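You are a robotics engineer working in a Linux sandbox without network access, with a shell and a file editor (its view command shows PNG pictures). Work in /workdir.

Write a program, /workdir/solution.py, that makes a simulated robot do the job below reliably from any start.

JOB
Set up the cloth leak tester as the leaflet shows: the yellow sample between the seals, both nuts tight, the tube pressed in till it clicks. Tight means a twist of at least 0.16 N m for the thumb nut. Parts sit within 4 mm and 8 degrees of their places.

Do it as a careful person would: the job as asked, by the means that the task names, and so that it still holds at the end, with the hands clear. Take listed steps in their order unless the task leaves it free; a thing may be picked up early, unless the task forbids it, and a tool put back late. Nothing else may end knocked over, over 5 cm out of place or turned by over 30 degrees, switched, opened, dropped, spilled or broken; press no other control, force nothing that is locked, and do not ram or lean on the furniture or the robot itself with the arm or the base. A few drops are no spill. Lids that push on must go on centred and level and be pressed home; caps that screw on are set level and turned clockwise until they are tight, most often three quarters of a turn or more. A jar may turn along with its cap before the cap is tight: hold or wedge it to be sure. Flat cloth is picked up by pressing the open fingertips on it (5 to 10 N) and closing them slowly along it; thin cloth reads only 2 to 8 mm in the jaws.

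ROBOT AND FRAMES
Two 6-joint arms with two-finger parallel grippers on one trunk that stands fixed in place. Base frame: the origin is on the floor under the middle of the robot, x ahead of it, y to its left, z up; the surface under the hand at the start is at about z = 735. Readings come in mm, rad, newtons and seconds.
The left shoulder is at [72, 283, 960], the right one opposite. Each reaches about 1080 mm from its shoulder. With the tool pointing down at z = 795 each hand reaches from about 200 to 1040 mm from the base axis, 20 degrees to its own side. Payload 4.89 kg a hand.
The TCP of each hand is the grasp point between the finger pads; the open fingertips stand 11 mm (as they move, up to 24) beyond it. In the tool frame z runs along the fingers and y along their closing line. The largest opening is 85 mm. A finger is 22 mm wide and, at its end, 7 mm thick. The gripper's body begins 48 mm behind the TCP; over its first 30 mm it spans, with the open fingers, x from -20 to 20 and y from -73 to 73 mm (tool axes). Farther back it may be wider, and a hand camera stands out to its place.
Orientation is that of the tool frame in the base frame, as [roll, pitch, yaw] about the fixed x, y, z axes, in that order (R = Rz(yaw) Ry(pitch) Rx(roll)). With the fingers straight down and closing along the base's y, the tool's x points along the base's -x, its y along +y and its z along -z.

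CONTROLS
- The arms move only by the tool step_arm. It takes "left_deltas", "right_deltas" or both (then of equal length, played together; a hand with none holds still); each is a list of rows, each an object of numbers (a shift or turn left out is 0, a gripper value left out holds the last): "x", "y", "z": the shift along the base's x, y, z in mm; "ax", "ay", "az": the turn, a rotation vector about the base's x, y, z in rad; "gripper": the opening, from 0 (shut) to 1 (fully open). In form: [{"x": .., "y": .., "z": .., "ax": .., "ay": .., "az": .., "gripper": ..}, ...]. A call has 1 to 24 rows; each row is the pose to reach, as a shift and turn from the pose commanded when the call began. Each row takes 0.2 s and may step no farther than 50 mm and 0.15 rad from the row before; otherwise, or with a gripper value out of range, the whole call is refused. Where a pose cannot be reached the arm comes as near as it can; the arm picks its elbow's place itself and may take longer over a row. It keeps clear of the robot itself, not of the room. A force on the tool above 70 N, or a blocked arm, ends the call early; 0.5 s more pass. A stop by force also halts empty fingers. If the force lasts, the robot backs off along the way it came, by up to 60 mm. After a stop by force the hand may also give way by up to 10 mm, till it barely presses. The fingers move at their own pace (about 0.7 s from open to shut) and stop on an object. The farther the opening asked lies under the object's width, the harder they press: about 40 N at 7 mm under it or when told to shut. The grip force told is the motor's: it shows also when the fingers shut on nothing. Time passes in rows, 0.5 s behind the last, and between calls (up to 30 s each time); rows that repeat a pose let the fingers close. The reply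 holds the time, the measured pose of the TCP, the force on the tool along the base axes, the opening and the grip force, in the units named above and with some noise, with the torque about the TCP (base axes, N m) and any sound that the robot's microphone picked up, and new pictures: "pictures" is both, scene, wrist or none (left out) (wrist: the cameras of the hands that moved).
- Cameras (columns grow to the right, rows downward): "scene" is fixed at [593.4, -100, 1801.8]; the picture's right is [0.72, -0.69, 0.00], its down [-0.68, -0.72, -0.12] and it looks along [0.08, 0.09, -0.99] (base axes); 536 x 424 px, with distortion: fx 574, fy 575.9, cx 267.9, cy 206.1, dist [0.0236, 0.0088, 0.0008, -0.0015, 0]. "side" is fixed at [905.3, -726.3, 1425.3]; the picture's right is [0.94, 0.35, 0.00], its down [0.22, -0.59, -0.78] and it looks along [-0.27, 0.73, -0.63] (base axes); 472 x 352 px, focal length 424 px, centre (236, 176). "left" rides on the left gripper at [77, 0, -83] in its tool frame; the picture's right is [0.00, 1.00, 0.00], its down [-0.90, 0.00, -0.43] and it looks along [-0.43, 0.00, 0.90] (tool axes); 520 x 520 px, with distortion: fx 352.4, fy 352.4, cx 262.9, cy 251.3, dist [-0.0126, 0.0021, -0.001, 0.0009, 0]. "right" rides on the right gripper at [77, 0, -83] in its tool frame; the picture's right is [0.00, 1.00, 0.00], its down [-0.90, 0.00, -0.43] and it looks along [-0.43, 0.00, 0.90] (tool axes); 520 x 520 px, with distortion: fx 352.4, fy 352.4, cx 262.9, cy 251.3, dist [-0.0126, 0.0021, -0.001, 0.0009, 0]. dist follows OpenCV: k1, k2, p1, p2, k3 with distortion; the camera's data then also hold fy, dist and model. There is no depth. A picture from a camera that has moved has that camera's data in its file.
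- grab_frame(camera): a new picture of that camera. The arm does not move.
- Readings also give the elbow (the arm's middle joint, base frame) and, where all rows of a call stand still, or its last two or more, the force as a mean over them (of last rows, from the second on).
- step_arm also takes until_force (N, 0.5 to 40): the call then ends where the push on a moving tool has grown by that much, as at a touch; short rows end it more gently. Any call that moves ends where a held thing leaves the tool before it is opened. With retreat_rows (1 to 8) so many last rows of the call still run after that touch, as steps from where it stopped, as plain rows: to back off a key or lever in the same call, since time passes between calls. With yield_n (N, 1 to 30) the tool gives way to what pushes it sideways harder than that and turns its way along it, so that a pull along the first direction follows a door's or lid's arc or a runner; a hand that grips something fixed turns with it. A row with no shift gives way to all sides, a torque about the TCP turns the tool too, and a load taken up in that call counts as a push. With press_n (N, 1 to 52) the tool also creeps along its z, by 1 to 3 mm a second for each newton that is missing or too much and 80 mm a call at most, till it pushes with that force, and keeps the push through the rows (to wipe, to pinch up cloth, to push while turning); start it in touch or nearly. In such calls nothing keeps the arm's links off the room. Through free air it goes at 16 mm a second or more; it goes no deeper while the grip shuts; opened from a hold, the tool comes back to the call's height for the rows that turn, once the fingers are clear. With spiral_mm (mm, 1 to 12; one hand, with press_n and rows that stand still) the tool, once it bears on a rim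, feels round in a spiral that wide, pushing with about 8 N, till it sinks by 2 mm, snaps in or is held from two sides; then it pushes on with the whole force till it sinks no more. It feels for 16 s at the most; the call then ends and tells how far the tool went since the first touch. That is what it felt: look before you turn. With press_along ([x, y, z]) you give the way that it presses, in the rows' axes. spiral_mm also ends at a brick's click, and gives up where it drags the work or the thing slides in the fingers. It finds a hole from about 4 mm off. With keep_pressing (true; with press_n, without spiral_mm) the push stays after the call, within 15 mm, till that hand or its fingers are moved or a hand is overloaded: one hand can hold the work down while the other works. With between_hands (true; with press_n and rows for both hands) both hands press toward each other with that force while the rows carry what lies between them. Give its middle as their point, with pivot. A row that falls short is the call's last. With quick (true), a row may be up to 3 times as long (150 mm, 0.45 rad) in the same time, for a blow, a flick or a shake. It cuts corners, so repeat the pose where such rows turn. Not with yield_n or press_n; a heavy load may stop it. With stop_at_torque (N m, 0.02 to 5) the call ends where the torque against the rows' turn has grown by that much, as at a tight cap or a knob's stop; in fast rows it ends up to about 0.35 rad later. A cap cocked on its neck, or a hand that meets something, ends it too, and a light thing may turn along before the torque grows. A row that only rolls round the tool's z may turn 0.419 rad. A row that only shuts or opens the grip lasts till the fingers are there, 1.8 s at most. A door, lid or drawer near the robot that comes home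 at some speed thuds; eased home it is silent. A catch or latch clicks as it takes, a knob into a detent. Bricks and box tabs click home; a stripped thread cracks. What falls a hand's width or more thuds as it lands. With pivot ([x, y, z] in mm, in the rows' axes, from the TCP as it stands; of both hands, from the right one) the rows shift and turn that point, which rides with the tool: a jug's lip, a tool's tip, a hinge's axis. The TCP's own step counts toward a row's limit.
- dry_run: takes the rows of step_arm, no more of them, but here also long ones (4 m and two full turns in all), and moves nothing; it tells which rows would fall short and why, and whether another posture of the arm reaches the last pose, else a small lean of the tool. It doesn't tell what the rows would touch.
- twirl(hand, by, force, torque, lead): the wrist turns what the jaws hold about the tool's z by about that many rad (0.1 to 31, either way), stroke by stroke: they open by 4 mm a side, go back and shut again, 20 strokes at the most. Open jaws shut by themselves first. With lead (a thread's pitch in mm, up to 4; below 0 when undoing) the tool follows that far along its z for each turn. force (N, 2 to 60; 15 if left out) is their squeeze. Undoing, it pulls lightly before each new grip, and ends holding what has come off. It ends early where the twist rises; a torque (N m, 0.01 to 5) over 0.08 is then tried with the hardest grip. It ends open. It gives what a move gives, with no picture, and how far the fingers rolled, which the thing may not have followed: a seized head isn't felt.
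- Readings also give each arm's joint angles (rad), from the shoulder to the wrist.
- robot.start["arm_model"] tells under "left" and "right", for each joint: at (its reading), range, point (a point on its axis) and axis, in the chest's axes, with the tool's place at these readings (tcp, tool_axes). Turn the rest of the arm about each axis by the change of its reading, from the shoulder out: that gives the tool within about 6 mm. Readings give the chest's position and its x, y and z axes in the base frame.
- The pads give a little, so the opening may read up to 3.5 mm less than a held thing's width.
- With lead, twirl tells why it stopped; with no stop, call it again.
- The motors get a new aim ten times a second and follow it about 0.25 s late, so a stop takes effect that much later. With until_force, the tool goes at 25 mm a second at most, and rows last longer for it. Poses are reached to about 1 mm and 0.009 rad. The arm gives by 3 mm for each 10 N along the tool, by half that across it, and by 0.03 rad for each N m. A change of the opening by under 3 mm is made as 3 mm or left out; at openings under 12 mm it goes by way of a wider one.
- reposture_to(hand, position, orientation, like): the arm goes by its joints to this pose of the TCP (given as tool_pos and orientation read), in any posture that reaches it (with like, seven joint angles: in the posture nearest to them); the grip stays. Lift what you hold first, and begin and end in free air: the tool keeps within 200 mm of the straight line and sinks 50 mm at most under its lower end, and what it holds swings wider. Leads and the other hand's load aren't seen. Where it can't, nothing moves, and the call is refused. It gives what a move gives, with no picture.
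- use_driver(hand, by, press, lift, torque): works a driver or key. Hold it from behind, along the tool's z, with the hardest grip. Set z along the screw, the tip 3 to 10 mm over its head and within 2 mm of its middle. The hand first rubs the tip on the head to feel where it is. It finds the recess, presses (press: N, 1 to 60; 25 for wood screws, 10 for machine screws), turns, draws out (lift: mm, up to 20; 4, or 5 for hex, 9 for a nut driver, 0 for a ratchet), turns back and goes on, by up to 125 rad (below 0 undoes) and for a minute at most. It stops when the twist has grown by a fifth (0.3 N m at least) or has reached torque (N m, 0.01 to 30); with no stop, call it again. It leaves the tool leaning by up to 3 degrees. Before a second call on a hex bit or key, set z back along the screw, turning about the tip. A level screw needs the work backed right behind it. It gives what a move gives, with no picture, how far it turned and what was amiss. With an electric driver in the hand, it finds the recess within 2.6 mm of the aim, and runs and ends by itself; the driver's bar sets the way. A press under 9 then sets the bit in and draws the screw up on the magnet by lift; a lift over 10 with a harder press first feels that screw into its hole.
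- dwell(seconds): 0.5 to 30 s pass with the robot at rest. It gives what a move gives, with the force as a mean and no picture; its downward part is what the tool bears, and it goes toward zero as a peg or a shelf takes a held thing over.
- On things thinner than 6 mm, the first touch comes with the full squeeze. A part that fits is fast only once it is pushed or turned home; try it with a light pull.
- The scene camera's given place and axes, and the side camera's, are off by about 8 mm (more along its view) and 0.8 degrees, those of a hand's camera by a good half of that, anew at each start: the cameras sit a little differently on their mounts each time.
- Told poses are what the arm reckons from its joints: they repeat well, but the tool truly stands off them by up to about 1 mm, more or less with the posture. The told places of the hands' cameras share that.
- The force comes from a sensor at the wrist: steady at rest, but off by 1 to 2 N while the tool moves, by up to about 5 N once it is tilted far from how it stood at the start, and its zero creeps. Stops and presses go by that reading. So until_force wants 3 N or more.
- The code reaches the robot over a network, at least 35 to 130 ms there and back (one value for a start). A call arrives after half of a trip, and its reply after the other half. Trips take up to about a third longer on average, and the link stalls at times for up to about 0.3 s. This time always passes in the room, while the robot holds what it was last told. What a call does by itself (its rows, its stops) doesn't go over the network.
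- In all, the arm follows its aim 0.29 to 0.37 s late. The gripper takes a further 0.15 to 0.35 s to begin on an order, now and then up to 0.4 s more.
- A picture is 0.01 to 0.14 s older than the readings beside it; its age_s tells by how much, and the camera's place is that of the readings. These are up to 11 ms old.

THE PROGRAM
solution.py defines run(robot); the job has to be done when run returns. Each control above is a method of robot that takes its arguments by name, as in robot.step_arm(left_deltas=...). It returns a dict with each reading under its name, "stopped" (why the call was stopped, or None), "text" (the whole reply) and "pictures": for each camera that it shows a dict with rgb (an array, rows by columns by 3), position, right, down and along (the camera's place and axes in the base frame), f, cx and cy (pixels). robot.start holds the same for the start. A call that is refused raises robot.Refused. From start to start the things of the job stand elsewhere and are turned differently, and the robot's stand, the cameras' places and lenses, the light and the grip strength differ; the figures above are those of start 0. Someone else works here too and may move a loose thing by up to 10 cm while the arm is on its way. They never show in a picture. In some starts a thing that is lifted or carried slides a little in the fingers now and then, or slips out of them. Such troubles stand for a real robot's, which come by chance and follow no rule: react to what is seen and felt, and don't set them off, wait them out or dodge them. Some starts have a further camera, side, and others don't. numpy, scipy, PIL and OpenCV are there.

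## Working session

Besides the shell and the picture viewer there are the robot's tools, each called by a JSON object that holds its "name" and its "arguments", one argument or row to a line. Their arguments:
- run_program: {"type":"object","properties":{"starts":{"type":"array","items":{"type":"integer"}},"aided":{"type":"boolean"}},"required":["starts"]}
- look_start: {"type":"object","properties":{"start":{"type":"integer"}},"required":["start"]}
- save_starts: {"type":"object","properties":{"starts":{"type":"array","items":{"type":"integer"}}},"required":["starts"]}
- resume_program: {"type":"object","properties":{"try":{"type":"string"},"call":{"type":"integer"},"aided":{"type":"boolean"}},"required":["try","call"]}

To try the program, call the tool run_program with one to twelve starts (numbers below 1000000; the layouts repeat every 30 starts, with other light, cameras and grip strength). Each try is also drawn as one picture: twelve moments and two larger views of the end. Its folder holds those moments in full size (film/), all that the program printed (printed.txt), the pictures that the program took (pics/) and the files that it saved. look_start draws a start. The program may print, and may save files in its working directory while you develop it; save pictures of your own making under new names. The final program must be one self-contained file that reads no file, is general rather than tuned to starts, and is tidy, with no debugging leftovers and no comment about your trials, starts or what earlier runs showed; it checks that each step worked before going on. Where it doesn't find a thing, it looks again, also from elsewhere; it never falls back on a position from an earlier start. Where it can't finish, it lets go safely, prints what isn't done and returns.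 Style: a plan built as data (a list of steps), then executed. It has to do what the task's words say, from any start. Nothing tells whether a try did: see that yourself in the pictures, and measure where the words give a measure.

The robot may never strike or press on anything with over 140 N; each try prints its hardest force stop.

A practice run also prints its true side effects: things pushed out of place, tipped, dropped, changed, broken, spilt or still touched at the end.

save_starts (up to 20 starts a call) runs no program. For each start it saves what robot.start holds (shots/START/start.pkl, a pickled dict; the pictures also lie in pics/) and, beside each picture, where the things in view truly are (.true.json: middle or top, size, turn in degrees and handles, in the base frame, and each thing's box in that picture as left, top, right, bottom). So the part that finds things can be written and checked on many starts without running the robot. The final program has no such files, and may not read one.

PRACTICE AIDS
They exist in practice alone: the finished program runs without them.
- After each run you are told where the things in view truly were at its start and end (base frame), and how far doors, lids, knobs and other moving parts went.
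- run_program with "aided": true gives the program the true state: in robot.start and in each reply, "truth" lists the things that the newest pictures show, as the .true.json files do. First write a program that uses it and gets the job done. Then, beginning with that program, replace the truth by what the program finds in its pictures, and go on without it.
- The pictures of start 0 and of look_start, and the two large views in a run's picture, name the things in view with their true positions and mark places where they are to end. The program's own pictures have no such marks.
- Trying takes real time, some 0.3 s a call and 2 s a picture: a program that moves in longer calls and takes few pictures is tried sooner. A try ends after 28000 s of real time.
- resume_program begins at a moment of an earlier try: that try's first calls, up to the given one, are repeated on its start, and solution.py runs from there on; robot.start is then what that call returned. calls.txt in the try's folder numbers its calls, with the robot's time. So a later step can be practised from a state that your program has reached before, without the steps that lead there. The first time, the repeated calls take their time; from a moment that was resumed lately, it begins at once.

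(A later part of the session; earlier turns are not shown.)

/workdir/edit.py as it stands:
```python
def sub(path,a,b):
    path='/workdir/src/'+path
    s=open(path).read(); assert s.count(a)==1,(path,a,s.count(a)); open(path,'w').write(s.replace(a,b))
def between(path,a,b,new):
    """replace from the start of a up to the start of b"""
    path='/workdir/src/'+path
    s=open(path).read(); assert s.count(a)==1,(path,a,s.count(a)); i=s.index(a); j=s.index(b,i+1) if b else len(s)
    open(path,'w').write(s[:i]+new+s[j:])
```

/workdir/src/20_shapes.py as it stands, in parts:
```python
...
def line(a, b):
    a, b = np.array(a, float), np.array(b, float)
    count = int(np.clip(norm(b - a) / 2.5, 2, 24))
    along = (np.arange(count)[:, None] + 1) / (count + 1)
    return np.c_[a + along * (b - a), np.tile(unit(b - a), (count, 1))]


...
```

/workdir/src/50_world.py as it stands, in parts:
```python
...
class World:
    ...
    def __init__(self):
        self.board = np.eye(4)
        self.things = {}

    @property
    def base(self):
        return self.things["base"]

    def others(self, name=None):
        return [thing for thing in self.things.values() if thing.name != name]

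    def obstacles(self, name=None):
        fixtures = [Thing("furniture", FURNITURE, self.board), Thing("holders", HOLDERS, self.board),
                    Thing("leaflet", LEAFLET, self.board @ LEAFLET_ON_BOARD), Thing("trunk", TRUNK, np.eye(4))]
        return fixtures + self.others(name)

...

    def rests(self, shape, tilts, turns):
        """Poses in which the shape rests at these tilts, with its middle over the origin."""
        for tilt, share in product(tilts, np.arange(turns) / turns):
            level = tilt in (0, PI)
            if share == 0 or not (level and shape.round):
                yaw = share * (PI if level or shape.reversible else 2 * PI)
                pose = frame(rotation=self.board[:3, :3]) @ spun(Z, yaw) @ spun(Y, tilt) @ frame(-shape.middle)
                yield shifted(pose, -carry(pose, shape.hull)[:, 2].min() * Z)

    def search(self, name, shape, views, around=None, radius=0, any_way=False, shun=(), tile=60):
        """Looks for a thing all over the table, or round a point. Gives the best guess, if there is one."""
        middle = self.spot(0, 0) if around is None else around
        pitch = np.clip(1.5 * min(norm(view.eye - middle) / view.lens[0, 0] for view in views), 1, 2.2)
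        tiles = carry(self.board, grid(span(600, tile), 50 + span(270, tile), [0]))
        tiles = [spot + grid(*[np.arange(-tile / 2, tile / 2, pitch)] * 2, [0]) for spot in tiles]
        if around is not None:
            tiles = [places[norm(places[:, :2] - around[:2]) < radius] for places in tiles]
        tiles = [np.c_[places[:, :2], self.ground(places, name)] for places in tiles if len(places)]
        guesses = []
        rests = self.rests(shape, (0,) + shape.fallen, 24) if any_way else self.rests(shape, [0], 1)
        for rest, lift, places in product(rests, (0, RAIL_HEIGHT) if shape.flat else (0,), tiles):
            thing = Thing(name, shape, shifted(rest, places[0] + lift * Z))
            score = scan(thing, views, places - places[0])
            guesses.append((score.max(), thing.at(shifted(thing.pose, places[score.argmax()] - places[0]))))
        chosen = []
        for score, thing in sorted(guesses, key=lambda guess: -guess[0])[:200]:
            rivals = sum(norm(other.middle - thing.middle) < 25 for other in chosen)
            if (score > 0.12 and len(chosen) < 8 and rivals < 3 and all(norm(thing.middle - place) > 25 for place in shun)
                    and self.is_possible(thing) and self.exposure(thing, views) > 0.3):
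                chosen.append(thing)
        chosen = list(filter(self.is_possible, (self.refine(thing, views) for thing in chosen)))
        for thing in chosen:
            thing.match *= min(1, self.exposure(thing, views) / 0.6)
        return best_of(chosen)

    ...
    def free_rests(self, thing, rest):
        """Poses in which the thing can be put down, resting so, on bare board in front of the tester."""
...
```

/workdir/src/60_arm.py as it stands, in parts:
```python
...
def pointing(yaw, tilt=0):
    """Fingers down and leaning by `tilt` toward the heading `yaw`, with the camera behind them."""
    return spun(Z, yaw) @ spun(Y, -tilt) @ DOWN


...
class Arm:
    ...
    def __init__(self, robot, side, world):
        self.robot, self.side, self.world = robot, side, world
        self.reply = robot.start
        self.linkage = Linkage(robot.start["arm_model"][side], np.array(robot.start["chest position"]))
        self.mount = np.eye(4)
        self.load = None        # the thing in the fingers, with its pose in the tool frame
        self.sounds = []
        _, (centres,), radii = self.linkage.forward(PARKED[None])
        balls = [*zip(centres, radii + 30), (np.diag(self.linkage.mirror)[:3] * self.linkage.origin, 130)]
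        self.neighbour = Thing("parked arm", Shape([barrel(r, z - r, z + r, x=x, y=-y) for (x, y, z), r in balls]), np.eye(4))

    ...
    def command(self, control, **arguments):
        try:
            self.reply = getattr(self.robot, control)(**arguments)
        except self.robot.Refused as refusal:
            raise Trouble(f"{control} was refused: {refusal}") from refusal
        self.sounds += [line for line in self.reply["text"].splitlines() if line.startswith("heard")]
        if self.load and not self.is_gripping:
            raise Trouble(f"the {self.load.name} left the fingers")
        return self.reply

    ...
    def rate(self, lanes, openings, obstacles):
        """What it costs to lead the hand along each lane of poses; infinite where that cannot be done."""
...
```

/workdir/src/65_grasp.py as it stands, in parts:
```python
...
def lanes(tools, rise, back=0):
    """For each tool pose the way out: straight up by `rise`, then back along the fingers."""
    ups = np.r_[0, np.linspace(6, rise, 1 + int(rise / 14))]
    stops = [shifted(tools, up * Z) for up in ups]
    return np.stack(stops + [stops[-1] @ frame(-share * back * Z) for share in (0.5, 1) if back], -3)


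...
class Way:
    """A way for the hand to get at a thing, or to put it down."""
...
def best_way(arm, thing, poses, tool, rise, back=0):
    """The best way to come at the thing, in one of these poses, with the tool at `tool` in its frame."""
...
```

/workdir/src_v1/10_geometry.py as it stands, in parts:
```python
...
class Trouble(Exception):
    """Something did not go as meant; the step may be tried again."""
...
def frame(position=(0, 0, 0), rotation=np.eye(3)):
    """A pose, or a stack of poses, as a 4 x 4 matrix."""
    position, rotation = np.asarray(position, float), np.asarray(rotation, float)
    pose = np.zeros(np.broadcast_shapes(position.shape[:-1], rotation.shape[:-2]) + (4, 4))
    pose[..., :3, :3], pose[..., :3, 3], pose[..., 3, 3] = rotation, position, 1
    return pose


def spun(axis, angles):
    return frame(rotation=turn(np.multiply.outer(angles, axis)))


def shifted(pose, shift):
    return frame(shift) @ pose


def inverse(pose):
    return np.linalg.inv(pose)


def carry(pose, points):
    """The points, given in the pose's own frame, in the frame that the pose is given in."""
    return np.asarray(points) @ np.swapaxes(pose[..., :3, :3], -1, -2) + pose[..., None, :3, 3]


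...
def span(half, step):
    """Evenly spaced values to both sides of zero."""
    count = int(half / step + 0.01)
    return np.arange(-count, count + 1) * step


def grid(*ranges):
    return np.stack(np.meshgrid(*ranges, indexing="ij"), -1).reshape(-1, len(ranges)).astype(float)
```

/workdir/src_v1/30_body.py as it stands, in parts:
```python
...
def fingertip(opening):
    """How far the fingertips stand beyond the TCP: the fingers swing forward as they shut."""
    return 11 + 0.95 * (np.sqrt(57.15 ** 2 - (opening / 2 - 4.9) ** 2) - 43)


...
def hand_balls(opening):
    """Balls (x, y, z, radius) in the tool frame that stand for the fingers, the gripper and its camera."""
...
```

```bash
cd /workdir && cat src/65_grasp.py src/70_job.py src/40_vision.py
```

```text
# ------------------------------------------------------------------------------------------ grasps

LIFT = 32           # takes any part clear of its holder


@dataclass(eq=False)
class Hold:
    """A way to hold a shape: the tool's pose in the shape's frame."""
    tool: np.ndarray
    cost: float


@lru_cache(maxsize=None)
def holds(shape):
    """The holds across a shape's y, best first: upright, deep and on the middle of the pads."""
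    low, high = shape.grip[1:]
    pad = grid(np.linspace(-11, 11, 89), [0], fingertip(shape.held_width) - np.linspace(0, 20, 81))
    found = []
    asides = (0, 5, -5, 9, -9) if shape.round else (0, 20, -20, 40, -40)
    for tilt, (rank, tip), aside in product(np.radians(range(-70, 71, 10)), enumerate(shape.tips), asides):
        points = carry(pointing(0, tilt), pad)
        rise = tip - points[:, 2].min()
        touching = points[(points[:, 2] + rise >= low) & (points[:, 2] + rise <= high)]
        offset = aside - touching[:, 0].mean()
        contact = touching[np.abs(touching[:, 0] + offset) < (0.3 if shape.round else FAR), 2]
        if len(contact) and np.ptp(contact) >= min(0.45 * (high - low), 9):
            cost = shape.lean * abs(tilt) + 0.3 * rank + 0.9 * abs(aside) / max(asides)
            found.append(Hold(shifted(pointing(0, tilt), (offset, 0, rise)), cost))
    if shape.fallen and not shape.reversible:
        overturn = frame((low + high) * Z, turn(PI * Y))
        found += [Hold(overturn @ hold.tool, hold.cost) for hold in found]
    return sorted(found, key=lambda hold: hold.cost)


def alike(shape, pose):
    """The poses in which the shape lies just as it does in this one."""
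    count = 24 if shape.round else 2
    poses = pose @ spun(Z, np.arange(count) * 2 * PI / count)
    return np.concatenate([poses, poses @ frame(shape.height * Z, turn(PI * Y))]) if shape.reversible else poses


def squared(thing, board):
    """The thing's pose, spun about its own axis if it is round, so that its y is level."""
    axis = thing.pose[:3, 2]
    if not thing.shape.round:
        return thing.pose
    side = unit(np.cross(Z, axis)) if abs(axis[2]) < 0.998 else board[:3, 1]
    front = unit(np.cross(side, axis))
    return frame(thing.pose[:3, 3], np.c_[front, np.cross(axis, front), axis])


def lanes(tools, rise, back=0):
    """For each tool pose the way out: straight up by `rise`, then back along the fingers."""
    ups = np.r_[0, np.linspace(6, rise, 1 + int(rise / 14))]
    stops = [shifted(tools, up * Z) for up in ups]
    return np.stack(stops + [stops[-1] @ frame(-share * back * Z) for share in (0.5, 1) if back], -3)


@dataclass(eq=False)
class Way:
    """A way for the hand to get at a thing, or to put it down."""
    pose: np.ndarray        # the thing's pose
    lane: np.ndarray        # tool poses, from the one at the thing outward
    opening: float
    cost: float


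def best_way(arm, thing, poses, tool, rise, back=0):
    """The best way to come at the thing, in one of these poses, with the tool at `tool` in its frame."""
    width = thing.shape.grip[0]
    poses = poses[(poses @ tool)[:, 2, 2] < -0.3]
    ways = lanes(poses @ tool, rise, back)
    obstacles = arm.world.obstacles(thing.name)
    for room, extra in ((14, 0), (7, 0.3)) if len(poses) else ():
        costs = arm.rate(ways, (width + room, thing.shape.held_width), obstacles) + extra
        for i in np.argsort(costs)[:np.count_nonzero(costs < np.inf)][:4]:
            if arm.rate(ways[i:i + 1], [width + room], [thing.at(poses[i])])[0] < np.inf:
                return Way(poses[i], ways[i], width + room, costs[i])
    return None


def plan_grasp(arm, thing, goals, rise):
    """The way to take the thing with which it can best be put in one of the goal poses."""
    poses, best, enough = alike(thing.shape, squared(thing, arm.world.board)), None, np.inf
    for hold in holds(thing.shape):
        least = best.cost if best else np.inf
        if hold.cost > min(enough, least - 0.3):
            break
        take = best_way(arm, thing, poses, hold.tool, LIFT, 60)
        put = take and hold.cost + take.cost < least and best_way(arm, thing, goals, hold.tool, rise)
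        if put and hold.cost + take.cost + put.cost < least:
            best = replace(take, cost=hold.cost + take.cost + put.cost)
            enough = min(enough, hold.cost + take.cost + 0.25)
    return best


# ---------------------------------------------------------------------------------------- the plan

@dataclass(frozen=True)
class Step:
    action: str         # the method of Job that carries it out
    part: str
    shape: Shape
    host: str           # what the part goes onto
    seat: tuple         # where its foot ends up, in the host's frame
    depth: float        # how far it is guided before it gets there
    slack: float = 2.5  # how far above its seat it may be left by this step


PLAN = [
    Step("put", "cup", CUP, "base", (0, 0, 17), 4.5),
    Step("put", "sleeve 1", SLEEVE, "base", (RODS[0], 0, 15.3), 108),
    Step("put", "sleeve 2", SLEEVE, "base", (RODS[1], 0, 15.3), 108),
    Step("put", "well plate", WELL_PLATE, "base", (0, 0, 70.5), 52.5),
    Step("put", "seal 1", SEAL, "well plate", (0, 0, 8.5), 21),
    Step("put", "hoop", HOOP, "well plate", (0, 0, 14.7), 15),
    Step("put", "seal 2", SEAL, "well plate", (0, 0, 23.7), 6),
    Step("put", "clamp plate", CLAMP_PLATE, "base", (0, 0, 100.5), 22.5),
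    Step("put", "nut 1", NUT, "base", (RODS[0], 0, 108.5), 14.5, slack=11),
    Step("tighten", "nut 1", NUT, "base", (RODS[0], 0, 108.5), 14.5),
    Step("put", "nut 2", NUT, "base", (RODS[1], 0, 108.5), 14.5, slack=11),
    Step("tighten", "nut 2", NUT, "base", (RODS[1], 0, 108.5), 14.5),
    Step("tighten", "nut 1", NUT, "base", (RODS[0], 0, 108.5), 14.5),
    Step("put", "tube", TUBE, "clamp plate", (0, 0, 8.5), 15.5, slack=5),
    Step("press", "tube", TUBE, "clamp plate", (0, 0, 8.5), 15.5),
    Step("put", "funnel", FUNNEL, "tube", (0, 0, 129), 21, slack=3.5),
]
# ------------------------------------------------------------------------------------------ vision

MAYBE = 0.3     # agreement with the pictures from which on a guess is worth a closer look
SURE = 0.5      # from which on a thing counts as found
GOOD = 0.66     # and from which on no better guess is looked for

# Colours against the grey of the board: ranges of log(red / green), log(green / blue), log(brightness).
COLOURS = {
    "red": ((0.55, 3), (-0.3, 0.55), (-1.2, 1.5)),
    "orange": ((0.35, 3), (0.45, 5), (-1.3, 1.5)),
    "yellow": ((-0.1, 0.35), (0.5, 5), (-0.4, 1.5)),
    "brass": ((-0.15, 0.4), (0.3, 5), (-1.2, 1.5)),
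    "blue": ((-2, -0.2), (-0.8, -0.05), (-1.3, 0.7)),
    "glass": ((-0.5, -0.03), (-0.3, 0.09), (-0.1, 1.2)),
    "white": ((-0.12, 0.12), (-0.12, 0.18), (0.03, 2)),
    "metal": ((-0.12, 0.12), (-0.15, 0.12), (-0.3, 2)),
    "black": ((-0.35, 0.25), (-0.35, 0.3), (-5, -0.3)),
    "any": ((-9, 9), (-9, 9), (-9, 9)),
    "grey": ((-0.08, 0.08), (-0.08, 0.08), (-0.4, 0.4)),
}


def sample(image, pixels):
    """The image at a 2-D array of pixel places; zero outside of it."""
    return cv2.remap(image, np.asarray(pixels, np.float32), None, cv2.INTER_LINEAR)


def doubled(directions):
    """Directions at twice their angle, so that opposite ones come out the same."""
    x, y = directions.T
    return np.c_[x * x - y * y, 2 * x * y]


class View:
    """One picture, freed of its distortion. `mount` is the camera's offset from its told place."""

    def __init__(self, picture, board=None, mount=np.eye(4), tool=None, fingers=None):
        axes = np.array([picture["right"], picture["down"], picture["along"]], float).T
        self.told = frame(picture["position"], turn(turn_of(axes))) if tool is None else tool @ CAMERA
        self.picture, self.board, self.mount, self.fingers = picture, board, mount, fingers
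        self.lens = np.array([[picture["f"], 0, picture["cx"]],
                              [0, picture.get("fy", picture["f"]), picture["cy"]], [0, 0, 1]], float)
        rgb = np.asarray(picture["rgb"], np.float32)
        self.size = np.array(rgb.shape[1::-1])
        bent = cv2.initUndistortRectifyMap(self.lens, np.array(picture.get("dist", [0] * 5), float), None,
                                           self.lens, tuple(map(int, self.size)), cv2.CV_32FC1)
        self.image = cv2.GaussianBlur(cv2.remap(rgb, *bent, cv2.INTER_CUBIC, borderMode=cv2.BORDER_REPLICATE),
                                      (0, 0), 0.7)
        self.painted = {}

    @property
    def pose(self):
        return self.told @ self.mount

    @property
    def eye(self):
        return self.pose[:3, 3]

    @property
    def matrix(self):
        return self.lens @ inverse(self.pose)[:3]

    def project(self, points):
        matrix = self.matrix
        rays = points @ matrix[:, :3].T + matrix[:, 3]
        return rays[..., :2] / np.maximum(rays[..., 2:], 1e-3)

    def shows(self, points, others=()):
        pixels = self.project(points)
        seen = ((pixels > 4) & (pixels < self.size - 5)).all(-1)
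        for thing in [*others, self.fingers]:
            if thing is not None and seen.any():
                seen[seen] = ~thing.hides(points[seen], self.eye)
        return seen

    def outline(self, thing):
        """Points on the thing's outline, their pixels, and the directions across the outline there."""
        rows = thing.shape.outline(carry(inverse(thing.pose), [self.eye])[0])
        points = carry(thing.pose, rows[:, :3])
        pixels = self.project(points)
        along = unit(self.project(points + 0.1 * rows[:, 3:] @ thing.pose[:3, :3].T) - pixels)
        return points, pixels, np.c_[-along[:, 1], along[:, 0]]

    def edges(self, thing, others, reach):
        """Pairs the thing's outline with the nearest clear edges within `reach` pixels.

        Gives the points, the directions across, how far off the edges lie, and how clear they are.
        """
        points, pixels, across = self.outline(thing)
        seen = self.shows(points, others)
        points, pixels, across = points[seen], pixels[seen], across[seen]
        if not len(points):
            return points, across, np.zeros(0), np.zeros(0)
        steps = np.arange(-reach - 1, reach + 1.1, 0.5)
        track = pixels[:, None] + steps[:, None] * across[:, None]
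        along = (across[:, ::-1] * (1, -1))[:, None]
        profile = sum(sample(self.image, track + side * along) for side in (-1.2, 0, 1.2)) / 3
        slope = norm(profile[:, 2:] - profile[:, :-2])
        before, here, after, steps = slope[:, :-2], slope[:, 1:-1], slope[:, 2:], steps[2:-2]
        clear = np.where((here > before) & (here >= after), here ** 2 / (here ** 2 + 7 ** 2), 0)
        best = np.arange(len(points)), (clear * np.exp(-1.2 * (steps / reach) ** 2)).argmax(1)
        bow = np.minimum(before[best] - 2 * here[best] + after[best], -1e-6)
        off = steps[best[1]] + np.clip(0.25 * (before[best] - after[best]) / bow, -0.5, 0.5)
        return points, across, off, clear[best]

    @cached_property
    def free(self):
        """1 where the picture is not covered by the fingers."""
        coarse = self.size // 4
        pixels = grid(np.arange(coarse[1]), np.arange(coarse[0]))[:, ::-1] * 4 + 1.5
        rays = np.c_[pixels, np.ones(len(pixels))] @ inverse(self.lens).T
        free = self.shows(carry(self.pose, 400 * rays)).reshape(coarse[::-1]).astype(np.float32)
        return cv2.resize(cv2.erode(free, np.ones((3, 3))), tuple(map(int, self.size)))

    @cached_property
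    def grain(self):
        """For each pixel the direction of the edge there (as a doubled angle), and whether it is free."""
        dx, dy = (cv2.Sobel(self.image, -1, *order, scale=1 / 8) for order in ((1, 0), (0, 1)))
        xx, xy, yy = (dx * dx).sum(2), (dx * dy).sum(2), (dy * dy).sum(2)
        grain = cv2.GaussianBlur(np.dstack([xx - yy, 2 * xy]) / (xx + yy + 6 ** 2)[..., None], (0, 0), 0.8)
        return np.dstack([grain * self.free[..., None], self.free])

    @cached_property
    def tones(self):
        """The picture's colours against the board's grey, or against its own middle tone."""
        logs = np.log(np.maximum(self.image, 0) + 6)
        tones = np.dstack([logs[..., 0] - logs[..., 1], logs[..., 1] - logs[..., 2], logs.mean(2)])
        found = tones[::8, ::8].reshape(-1, 3)
        found = found[found[:, :2].sum(1) < np.percentile(found[:, :2].sum(1), 50)]
        if self.board is not None:
            points = carry(self.board, grid(np.arange(-405, 410, 10), np.arange(-150, 155, 10), [0]))
            points = points[self.shows(points)]
            if len(points) > 60:
                found = sample(tones, self.project(points)[None])[0]
        return tones - np.median(found, 0)

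    def colour(self, name):
        """For each pixel how well it has that colour, from 0 to 1."""
        if name not in self.painted:
            low, high = np.array(COLOURS[name], np.float32).T
            inside = np.minimum(self.tones - low, high - self.tones) / np.float32([0.08, 0.08, 0.2])
            least = 0.4 if name == "glass" else 0       # glass takes on the colour of what is behind it
            self.painted[name] = np.clip(inside.min(2) + 0.5, least, 1) * self.free
        return self.painted[name]

    def paint(self, thing):
        """The points on the thing that face the camera and should have its telling colour."""
        points = carry(thing.pose, thing.shape.paint[1])
        return points[~thing.hides(points, self.eye)]


def best_of(guesses):
    return max((guess for guess in guesses if guess), key=lambda guess: guess.match, default=None)


def nudged(thing, step):
    """The thing's pose after a shift and a turn about its middle."""
    return frame(thing.middle + step[:3], turn(step[3:])) @ shifted(thing.pose, -thing.middle)


def fit(thing, views, doubt, others=(), axes=np.eye(3), reaches=(5, 4, 3, 2.5, 2, 2)):
    """The thing at the pose that best suits the pictures.

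    `doubt` is how far its present pose may be off: three shifts and three turns, along `axes`.
    """
    basis = np.kron(np.eye(2), axes)
    trust = basis @ np.diag(1 / np.square(doubt)) @ basis.T
    thing, gone = thing.at(thing.pose), np.zeros(6)
    for reach in reaches:
        normal, rest = trust.copy(), -trust @ gone
        for view in views:
            points, across, off, clear = view.edges(thing, others, reach)
            pull = np.stack([((view.project(points + 0.1 * axis) - view.project(points)) * across).sum(1) / 0.1
                             for axis in (X, Y, Z)], 1)
            rows = np.c_[pull, np.cross(points - thing.middle, pull)]
            weight = clear / (1 + (off / (0.3 * reach)) ** 2) ** 2
            normal += rows.T @ (rows * weight[:, None])
            rest += rows.T @ (off * weight)
        step = np.linalg.solve(normal, rest)
        thing.pose, gone = nudged(thing, step), gone + step
    thing.match = agreement(thing, views, others)
    return thing


def agreement(thing, views, others=()):
    """How well the thing at its pose agrees with the pictures, by outline and colour, from 0 to 1."""
    hits, tints = [np.zeros(8)], [np.full(2, 0.5)]
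    for view in views:
        points, across, off, clear = view.edges(thing, others, 2)
        if len(points):
            grain = sample(view.grain, (view.project(points) + off[:, None] * across)[None])[0]
            aligned = np.where(grain[:, 2] < 0.5, 1, (unit(grain[:, :2]) * doubled(across)).sum(1))
            hits.append(np.minimum(1.5 * clear, 1) * np.exp(-(off / 1.5) ** 2) * np.clip(2 * aligned - 0.7, 0, 1))
        points = view.paint(thing)
        pixels = view.project(points[view.shows(points, others)])
        if len(pixels):
            free = sample(view.free, pixels[None])[0] > 0.9
            tints.append(sample(view.colour(thing.shape.paint[0]), pixels[None])[0][free])
    return np.concatenate(hits).mean() * min(1, 0.4 + 1.2 * np.concatenate(tints).mean())


def scan(thing, views, shifts):
    """How much the pictures speak for the thing at each of the shifts from its pose."""
    def spread(view, points, moves):
        matrix = view.matrix.astype(np.float32)
        rays = np.float32(points) @ matrix[:, :3].T + matrix[:, 3] + (np.float32(moves) @ matrix[:, :3].T)[:, None]
        return rays[..., :2] / np.maximum(rays[..., 2:], 1)

    if len(shifts) > 20000:
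        return np.concatenate([scan(thing, views, half) for half in np.array_split(shifts, 2)])
    middle = thing.middle + shifts.mean(0)
    views = [view for view in views if (np.abs(view.project(middle) - view.size / 2) < view.size * 0.7).all()]
    edge, tint, count, area = np.zeros((4, len(shifts)))
    for view in views:
        points = view.paint(thing)
        if len(points):
            pixels = spread(view, points[::1 + len(points) // 16], shifts)
            tint += sample(view.colour(thing.shape.paint[0]), pixels).mean(1)
            area += sample(view.free, pixels).mean(1)
    tint /= area + 0.05
    likely = tint > 0.15
    for view in views if likely.any() else ():
        points, _, across = view.outline(thing)
        few = slice(None, None, 1 + len(points) // 90)
        grain = sample(view.grain, spread(view, points[few], shifts[likely]))
        edge[likely] += (grain[..., :2] * doubled(across[few])).sum(2).mean(1)
        count[likely] += grain[..., 2].mean(1)
    return edge / (count + 0.25) * np.minimum(1, 0.3 + 1.2 * tint)


def seek(thing, views, shifts, doubt, others=(), axes=np.eye(3), turns=((0, 0, 0),), reaches=(4, 3, 2.5, 2, 2)):
    """The thing fitted to the pictures, starting from the best of these shifts and turns along `axes`."""
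    shifts = shifts @ axes.T
    starts = [thing.at(nudged(thing, np.r_[0, 0, 0, axes @ step])) for step in turns]
    scores = np.array([scan(start, views, shifts) for start in starts])
    which, shift = np.unravel_index(scores.argmax(), scores.shape)
    return fit(thing.at(shifted(starts[which].pose, shifts[shift])), views, doubt, others, axes, reaches)


def calibrate(base, views, mount, others):
    """Finds how the hand camera sits, and with it the base's pose, from views of the base and of the pads.

    Each view is first matched by itself. Sets `mount` and gives the base.
    """
    blurred = {**views[0].picture, "rgb": np.mean([view.picture["rgb"] for view in views], 0)}
    hand = View(blurred, mount=mount, tool=np.eye(4))
    pads = seek(Thing("pads", PADS, np.eye(4)), [hand], grid(span(13, 0.5), span(13, 0.5), span(12, 3)),
                (2, 2, 4, 0.01, 0.01, 0.01), axes=CAMERA[:3, :3])
    shifts = grid(span(20, 1), span(20, 1), span(8, 8))
    alone = [seek(base, [view], shifts, (5, 5, 8, 0.02, 0.02, 0.03), others) for view in views]
    sightings = []
    for view, thing in [(hand, pads)] + list(zip(views, alone)):
        points, across, off, clear = view.edges(thing, () if view is hand else others, 2)
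        if thing.match > SURE:
            sightings.append((view, carry(inverse(thing.pose), points), view.project(points) + off[:, None] * across,
                              across * clear[:, None]))
    if len(sightings) < 5:
        raise Trouble("the base does not show well enough to calibrate the camera")
    heading = np.arctan2(base.pose[1, 0], base.pose[0, 0])

    def misfit(values):
        mount[:] = frame(values[:3], turn(values[3:6] / 400))
        pose = frame(base.pose[:3, 3] + values[6:9], turn((heading + values[9] / 400) * Z))
        errors = [((view.project(points if view is hand else carry(pose, points)) - pixels) * across).sum(1)
                  for view, points, pixels, across in sightings]
        return np.r_[np.concatenate(errors), values[:6] / 5], pose

    errors, pose = misfit(least_squares(lambda values: misfit(values)[0], np.zeros(10), loss="soft_l1", f_scale=0.5).x)
    if np.median(np.abs(errors)) > 0.6:
        raise Trouble("the views of the base do not agree")
    return base.at(pose)


def find_board(views, height):
    """The rough pose of the work board, from the colours on it in pictures that may be partly covered."""
    pitch = 6
    xs, ys = np.arange(-300, 1700, pitch), np.arange(-1400, 1000, pitch)
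    floor = grid(xs, ys, [height + 12]).reshape(len(xs), len(ys), 3)
    marks = {"grey": [(0, 0, *BOARD_HALF)], "blue": [(0, 20, 85, 55)], "yellow": [(-330, 105, 20, 20)],
             "red": [(-245, 105, 22, 22), (-160, 105, 22, 22)]}
    maps = {name: np.max([sample(view.colour(name), view.project(floor)) for view in views], 0) for name in marks}
    window = span(80 * pitch, pitch)
    best = (-FAR, None)
    for yaw in np.radians(np.arange(-180, 180, 2.5)):
        local = grid(window, window) @ turn(yaw * Z)[:2, :2]
        score = 0
        for name, boxes in marks.items():
            inside, around = (np.any([(np.abs(local - box[:2]) < np.add(box[2:], margin)).all(1) for box in boxes], 0)
                              for margin in (0, 30))
            around &= ~inside
            kernel = (inside / inside.sum() - 0.7 * around / around.sum()).reshape(len(window), -1)
            weight = 1 if name in ("grey", "blue") else 0.5
            score = score + weight * cv2.matchTemplate(maps[name], kernel.astype(np.float32), cv2.TM_CCORR)
        i, j = np.unravel_index(score.argmax(), score.shape)
        if score[i, j] > best[0]:
            best = score[i, j], frame((xs[i + 80], ys[j + 80], height), turn(yaw * Z))
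    return best[1]
```

```bash
cd /workdir && cat t6.py; echo ------; cat t9.py; echo -----; cat t10.py; echo ----; cat devutil.py; echo ----; cat ov.py; cat solution.py
```

```text
import sys,time
from core import *
import devutil as D
NAMES={'well':'well plate','clamp':'clamp plate','seal':'seal ring','hoop':'cloth sample hoop','tube':'sight tube','funnel':'funnel','cup':'drip cup','nut':'thumb nut','sleeve':'leg sleeve'}
class R: pass
def world(i):
    W=World(); o,a=D.board(i); W.board=frame((*o,745.5),turn(a*Z)); W.things['base']=Thing('base',BASE,W.board@BASE_ON_BOARD)
    T=D.truth(i)
    for s in [s for s in PLAN if s.action=='put']:
        t=next((t for t in T if t['name']==NAMES[s.part.split()[0]]),None)
        if t is None: print('missing',s.part); continue
        T.remove(t); Rm=turn(np.radians(t['yaw'])*Z)@turn(np.radians(t['tilt'])*Y)
        c=np.array(t['centre'],float)
        if t['tilt']==0:
            z=c[2]-s.shape.middle[2]; c[2]=min((735,745.5,753.5),key=lambda h:abs(h-z))+s.shape.middle[2]
        elif t['tilt']==90: c[2]=744.5
        W.things[s.part]=Thing(s.part,s.shape,frame(c,Rm)@frame(-s.shape.middle))
    return W
if __name__=='__main__':
  for i in map(int,sys.argv[1:]):
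    r=R(); r.start=D.start(i); W=world(i); A=Arm(r,'right',W); out=''; t0=time.time()
    for s in [s for s in PLAN if s.action=='put']:
        if s.part not in W.things: continue
        th=W.things[s.part]; seat=W.things[s.host].pose@frame(s.seat) if s.host in W.things else None
        if seat is None: continue
        hold,take=plan_grasp(A,th,alike(s.shape,seat),max(s.depth+10,40))
        if hold is None: out+=f' {s.part}:NONE'
        else:
            put=best_way(A,th,alike(s.shape,seat),hold.tool,max(s.depth+10,40))
            tilt=np.degrees(np.arccos(-hold.tool[2,2]))
            if hold.cost>0 or take.cost+put.cost>.7: out+=f' {s.part}:T{tilt:.0f}/{hold.cost:.1f}+{take.cost:.1f}+{put.cost:.1f}'
        th.pose=seat
    print(i,out,'%.0fs'%(time.time()-t0),flush=True)
------
import sys,glob,time
from t7 import *
def survey(run):
    fs=sorted(glob.glob(f'runs/{run}/v*.pkl'))
    ds=[load(f) for f in fs[:12]]
    k=next(i for i,x in enumerate(ds) if len(x[2].things)>5)
    d,_,W,_=ds[k]
    views=[x[1] for x in ds[:4]]
    for v in views: v.mount=d['mount']; v.board=d['board']
    return views,W,d
if __name__=='__main__':
    views,W,d=survey('014_start48')
    false=W.things.pop('sleeve 2')
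    print('false',agreement(false,views,W.others()),parts(false,views,W.others()))
    t=W.search('sleeve 2',SLEEVE,views,np.array([595,243,744]),30,True); print(t.match,t.middle,parts(t,views,W.others()),scan(t,views,np.zeros((1,3))),scan(false,views,np.zeros((1,3))))
    old=W.refine
    def refine(t,v):
        r=old(t,v); print('  cand',t.middle,'%.0f'%np.degrees(t.tilt),scan(t,v,np.zeros((1,3))),'%.2f'%r.match); return r
    W.refine=refine
    t0=time.time(); t=W.search('sleeve 2',SLEEVE,views,any_way=True); print(time.time()-t0)
    views,W,d=survey('014_start55')
    for n,t in W.things.items(): print(n,t.middle.round(1),np.degrees(t.tilt).round(),'%.2f'%agreement(t,views,W.others(n)))
-----
import sys,glob
from t9 import *
import devutil
for run in sys.argv[1:]:
    views,W,d=survey(run); st=int(run.split('start')[1]); tr=devutil.truth(st)
    for n,t in W.things.items():
        c=np.array([x['centre'] for x in tr if 'centre' in x]); e=norm(c-t.middle).min()
        if e>3 and n!='base': print(run,n,'off by %.0f'%e,carry(inverse(W.board),[t.middle])[0].round(),'tilt %.0f'%np.degrees(t.tilt),parts(t,views,W.others(n))[0])
    for l in open(f'runs/{run}/log.txt'):
        if l.startswith('   follow'):
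            p=np.array(l.split('[')[1].split(']')[0].split(),float); e=norm(c-p).min()
            if e>3: print(run,l.strip(),'moved %.0f'%e)
----
import pickle, json, glob, numpy as np
def start(i): return pickle.load(open(f'/workdir/shots/{i%30}/start.pkl','rb'))
def truth(i):
    th={}
    for f in glob.glob(f'/workdir/shots/{i%30}/pics/*.true.json'):
        for t in json.load(open(f))['things']: th[(t['name'],tuple(t.get('centre',[])))]=t
    return list(th.values())
def board(i):
    th=truth(i); w=[t for t in th if t['name']=='well plate'][0]; c=[t for t in th if t['name']=='clamp plate'][0]
    return (np.array(w['centre'][:2])+np.array(c['centre'][:2]))/2, np.radians(w['yaw'])
----
"""overlay of the known things on saved looks: ov.py scale cols files (crop with env CROP=x0,y0,x1,y1)"""
import sys,os,pickle
from core import *
SH={s.part:s.shape for s in PLAN}; SH['base']=BASE
def load(f):
    d=pickle.load(open(f,'rb'))
    v=View(d['pic'],d['board'],d['mount'],d['pose'],Thing('f',finger_shape(d['opening']),d['pose']))
    W=World(); W.board=d['board']; W.things={n:Thing(n,SH[n],p) for n,p in d['things'].items()}
    held=d['load'] and Thing(d['load'][0],SH[d['load'][0]],d['pose']@d['load'][1])
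    return d,v,W,held
def overlay(v,things,k=1.5,label=''):
    im=cv2.resize(np.clip(v.image[:,:,::-1],0,255).astype(np.uint8),None,fx=k,fy=k,interpolation=cv2.INTER_CUBIC)
    for t in things:
        P,q,_=v.outline(t)
        for p in q[v.shows(P,[o for o in things if o is not t])]: cv2.circle(im,tuple(np.round((p+.5)*k-.5).astype(int)),0,(0,255,0),-1)
    if os.environ.get('CROP'):
        x0,y0,x1,y1=(int(int(a)*k) for a in os.environ['CROP'].split(',')); im=im[y0:y1,x0:x1].copy()
    cv2.putText(im,label,(3,14),0,.5,(0,255,255),1)
    return im
def sheet(ims,cols,out='v/a.png'):
    while len(ims)%cols: ims.append(0*ims[0])
    cv2.imwrite(out,np.vstack([np.hstack(ims[r:r+cols]) for r in range(0,len(ims),cols)]))
if __name__=='__main__':
    ims=[]
    for f in sys.argv[3:]:
        d,v,W,held=load(f)
        if held: W.things[held.name]=held
        ims.append(overlay(v,list(W.things.values()),float(sys.argv[1]),f[-8:-4]))
    sheet(ims,int(sys.argv[2]))
import sys; sys.path.insert(0,'/workdir')
import core, harness
def run(robot):
    core.run(harness.install(robot))
```

```bash
cd /workdir && cat > e1.py <<'EOF'
from edit import *
# world: lost things, sounds, resting poses
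sub('50_world.py','''        self.things = {}

''','''        self.things = {}
        self.lost = {}      # where the parts that have gone astray were last known to be
        self.sounds = []

''')
sub('50_world.py','''    def others(self, name=None):''','''    def lose(self, thing):
        self.things.pop(thing.name, None)
        self.lost[thing.name] = thing.middle

    def others(self, name=None):''')
between('50_world.py','    def rests(self, shape, tilts, turns):','    def search(','''    def rests(self, shape, tilts, turns):
        """Poses in which the shape rests at these tilts, with its middle over the origin."""
        for tilt, share in product(tilts, np.arange(turns) / turns):
            level = tilt in (0, PI)
            if share == 0 or not (level and shape.round):
                yaw = share * (PI if level or shape.reversible else 2 * PI)
                yield shape.grounded(self.board @ spun(Z, yaw) @ spun(Y, tilt))

''')
sub('20_shapes.py','''    @cached_property
    def hull(self):''','''    def grounded(self, pose):
        """The pose that is turned like this one, with the middle over the origin and the lowest point at its level."""
        pose = frame(rotation=pose[:3, :3]) @ frame(-self.middle)
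        return shifted(pose, -carry(pose, self.hull)[:, 2].min() * Z)

    @cached_property
    def hull(self):''')
# arm
sub('60_arm.py','''        self.sounds = []
''','''        self.is_calibrated = False
''')
sub('60_arm.py','''        self.sounds += [line for line in self.reply["text"].splitlines() if line.startswith("heard")]
        if self.load and not self.is_gripping:
            raise Trouble(f"the {self.load.name} left the fingers")
''','''        self.world.sounds += [line for line in self.reply["text"].splitlines() if line.startswith("heard")]
        if self.load and (not self.is_gripping or "left the tool" in (self.reply["stopped"] or "")):
            dropped, self.load = self.held, None
            self.world.lose(dropped)
            raise Trouble(f"the {dropped.name} slipped out of the fingers")
''')
sub('65_grasp.py','''    return best

''','''    return best


def plan_rest(arm):
    """The way to put the load down on a free place of the board: upright if it can be, else as it comes."""
    world, load = arm.world, arm.load
    balls, tool = hand_balls(int(load.shape.held_width)), inverse(load.pose)
    rests = list(world.rests(load.shape, sorted((0, *(tilt for tilt in load.shape.fallen if tilt > 0.5))), 1))
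    for rest in rests + [load.shape.grounded(DOWN @ load.pose)]:
        fall = max(1.5 - (carry(rest @ tool, balls[:, :3])[:, 2] - balls[:, 3]).min(), 0)
        if fall < 8 or not any(rest is proper for proper in rests):
            way = best_way(arm, load, shifted(world.free_rests(load, rest), fall * Z), tool, 40)
            if way:
                return way
    return None


def plan_press(arm, tube, opening=14):
    """The way to set both fingertips on the tube's rim."""
    yaws, tilts = grid(np.radians(np.arange(0, 360, 15)), span(0.5, 0.1)).T
    tips = np.c_[11 * np.sign(tilts), 0 * tilts, np.full(len(tilts), fingertip(opening))]
    rim = carry(tube.pose, [tube.shape.height * Z])[0]
    ways = lanes(shifted(pointing(yaws, tilts) @ frame(-tips), rim), 15)
    costs = arm.rate(ways, [opening], arm.world.obstacles(tube.name)) + 3 * np.abs(tilts)
    return Way(tube.pose, ways[costs.argmin()], opening, costs.min()) if costs.min() < np.inf else None

''')
EOF
python3 e1.py && grep -n "left the" runs/014_*/log.txt | cut -c1-260
```

```text
runs/014_start38/log.txt:103:71 t222 w347 13r   d [ 0.3 -0.2 92. ] err [ -0.1  -0.2 -13.2] z 849.0 F [ 0.3 -0.2  0. ] w 47.2 0.0 STOP row 12: the held thing left the tool 
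runs/014_start42/log.txt:42:34 t132 w260 20r   d [260.5  62.1 -27.5] err [-81.1 -28.3 130.5] z 977.9 F [-0.3  0.7  0. ] w 45.6 0.1 STOP row 11: the held thing left the tool heard: thud
runs/014_start42/log.txt:43:!!! the arm was stopped on its way: stopped in row 11 (right hand): the held thing left the tool; the commanded pose is now the measured one; trying again
runs/014_start42/log.txt:248:151 t437 w613 13r   d [-14.7  14.4  87.6] err [ 15.4 -14.3 -55.7] z 805.1 F [-0.7 -1.2  1.8] w 47.2 0.1 STOP row 6: the held thing left the tool 
runs/014_start42/log.txt:346:206 t722 w1011 13r   d [ 0.  -0.1 92. ] err [  0.2  -0.3 -33.2] z 831.5 F [-0.6 -0.1 -0.4] w 19.2 0.1 STOP row 9: the held thing left the tool 
runs/014_start55/log.txt:179:118 t393 w574 1r {'pictures': 'wrist'}  d [0. 0. 0.] err [ 0.  -0.9  0.2] z 866.4 F [ 0.4 -0.2 -0.3] w 25.2 0.1 STOP row 1: the held thing left the tool 
runs/014_start55/log.txt:188:!!! the seal 1 left the fingers; trying again
runs/014_start55/log.txt:242:149 t484 w701 3r  g25 d [0. 0. 0.] err [-0.2  0.5  5.3] z 786.7 F [0.  0.3 0.8] w 25.2 0.0 STOP row 3: the held thing left the tool 
```

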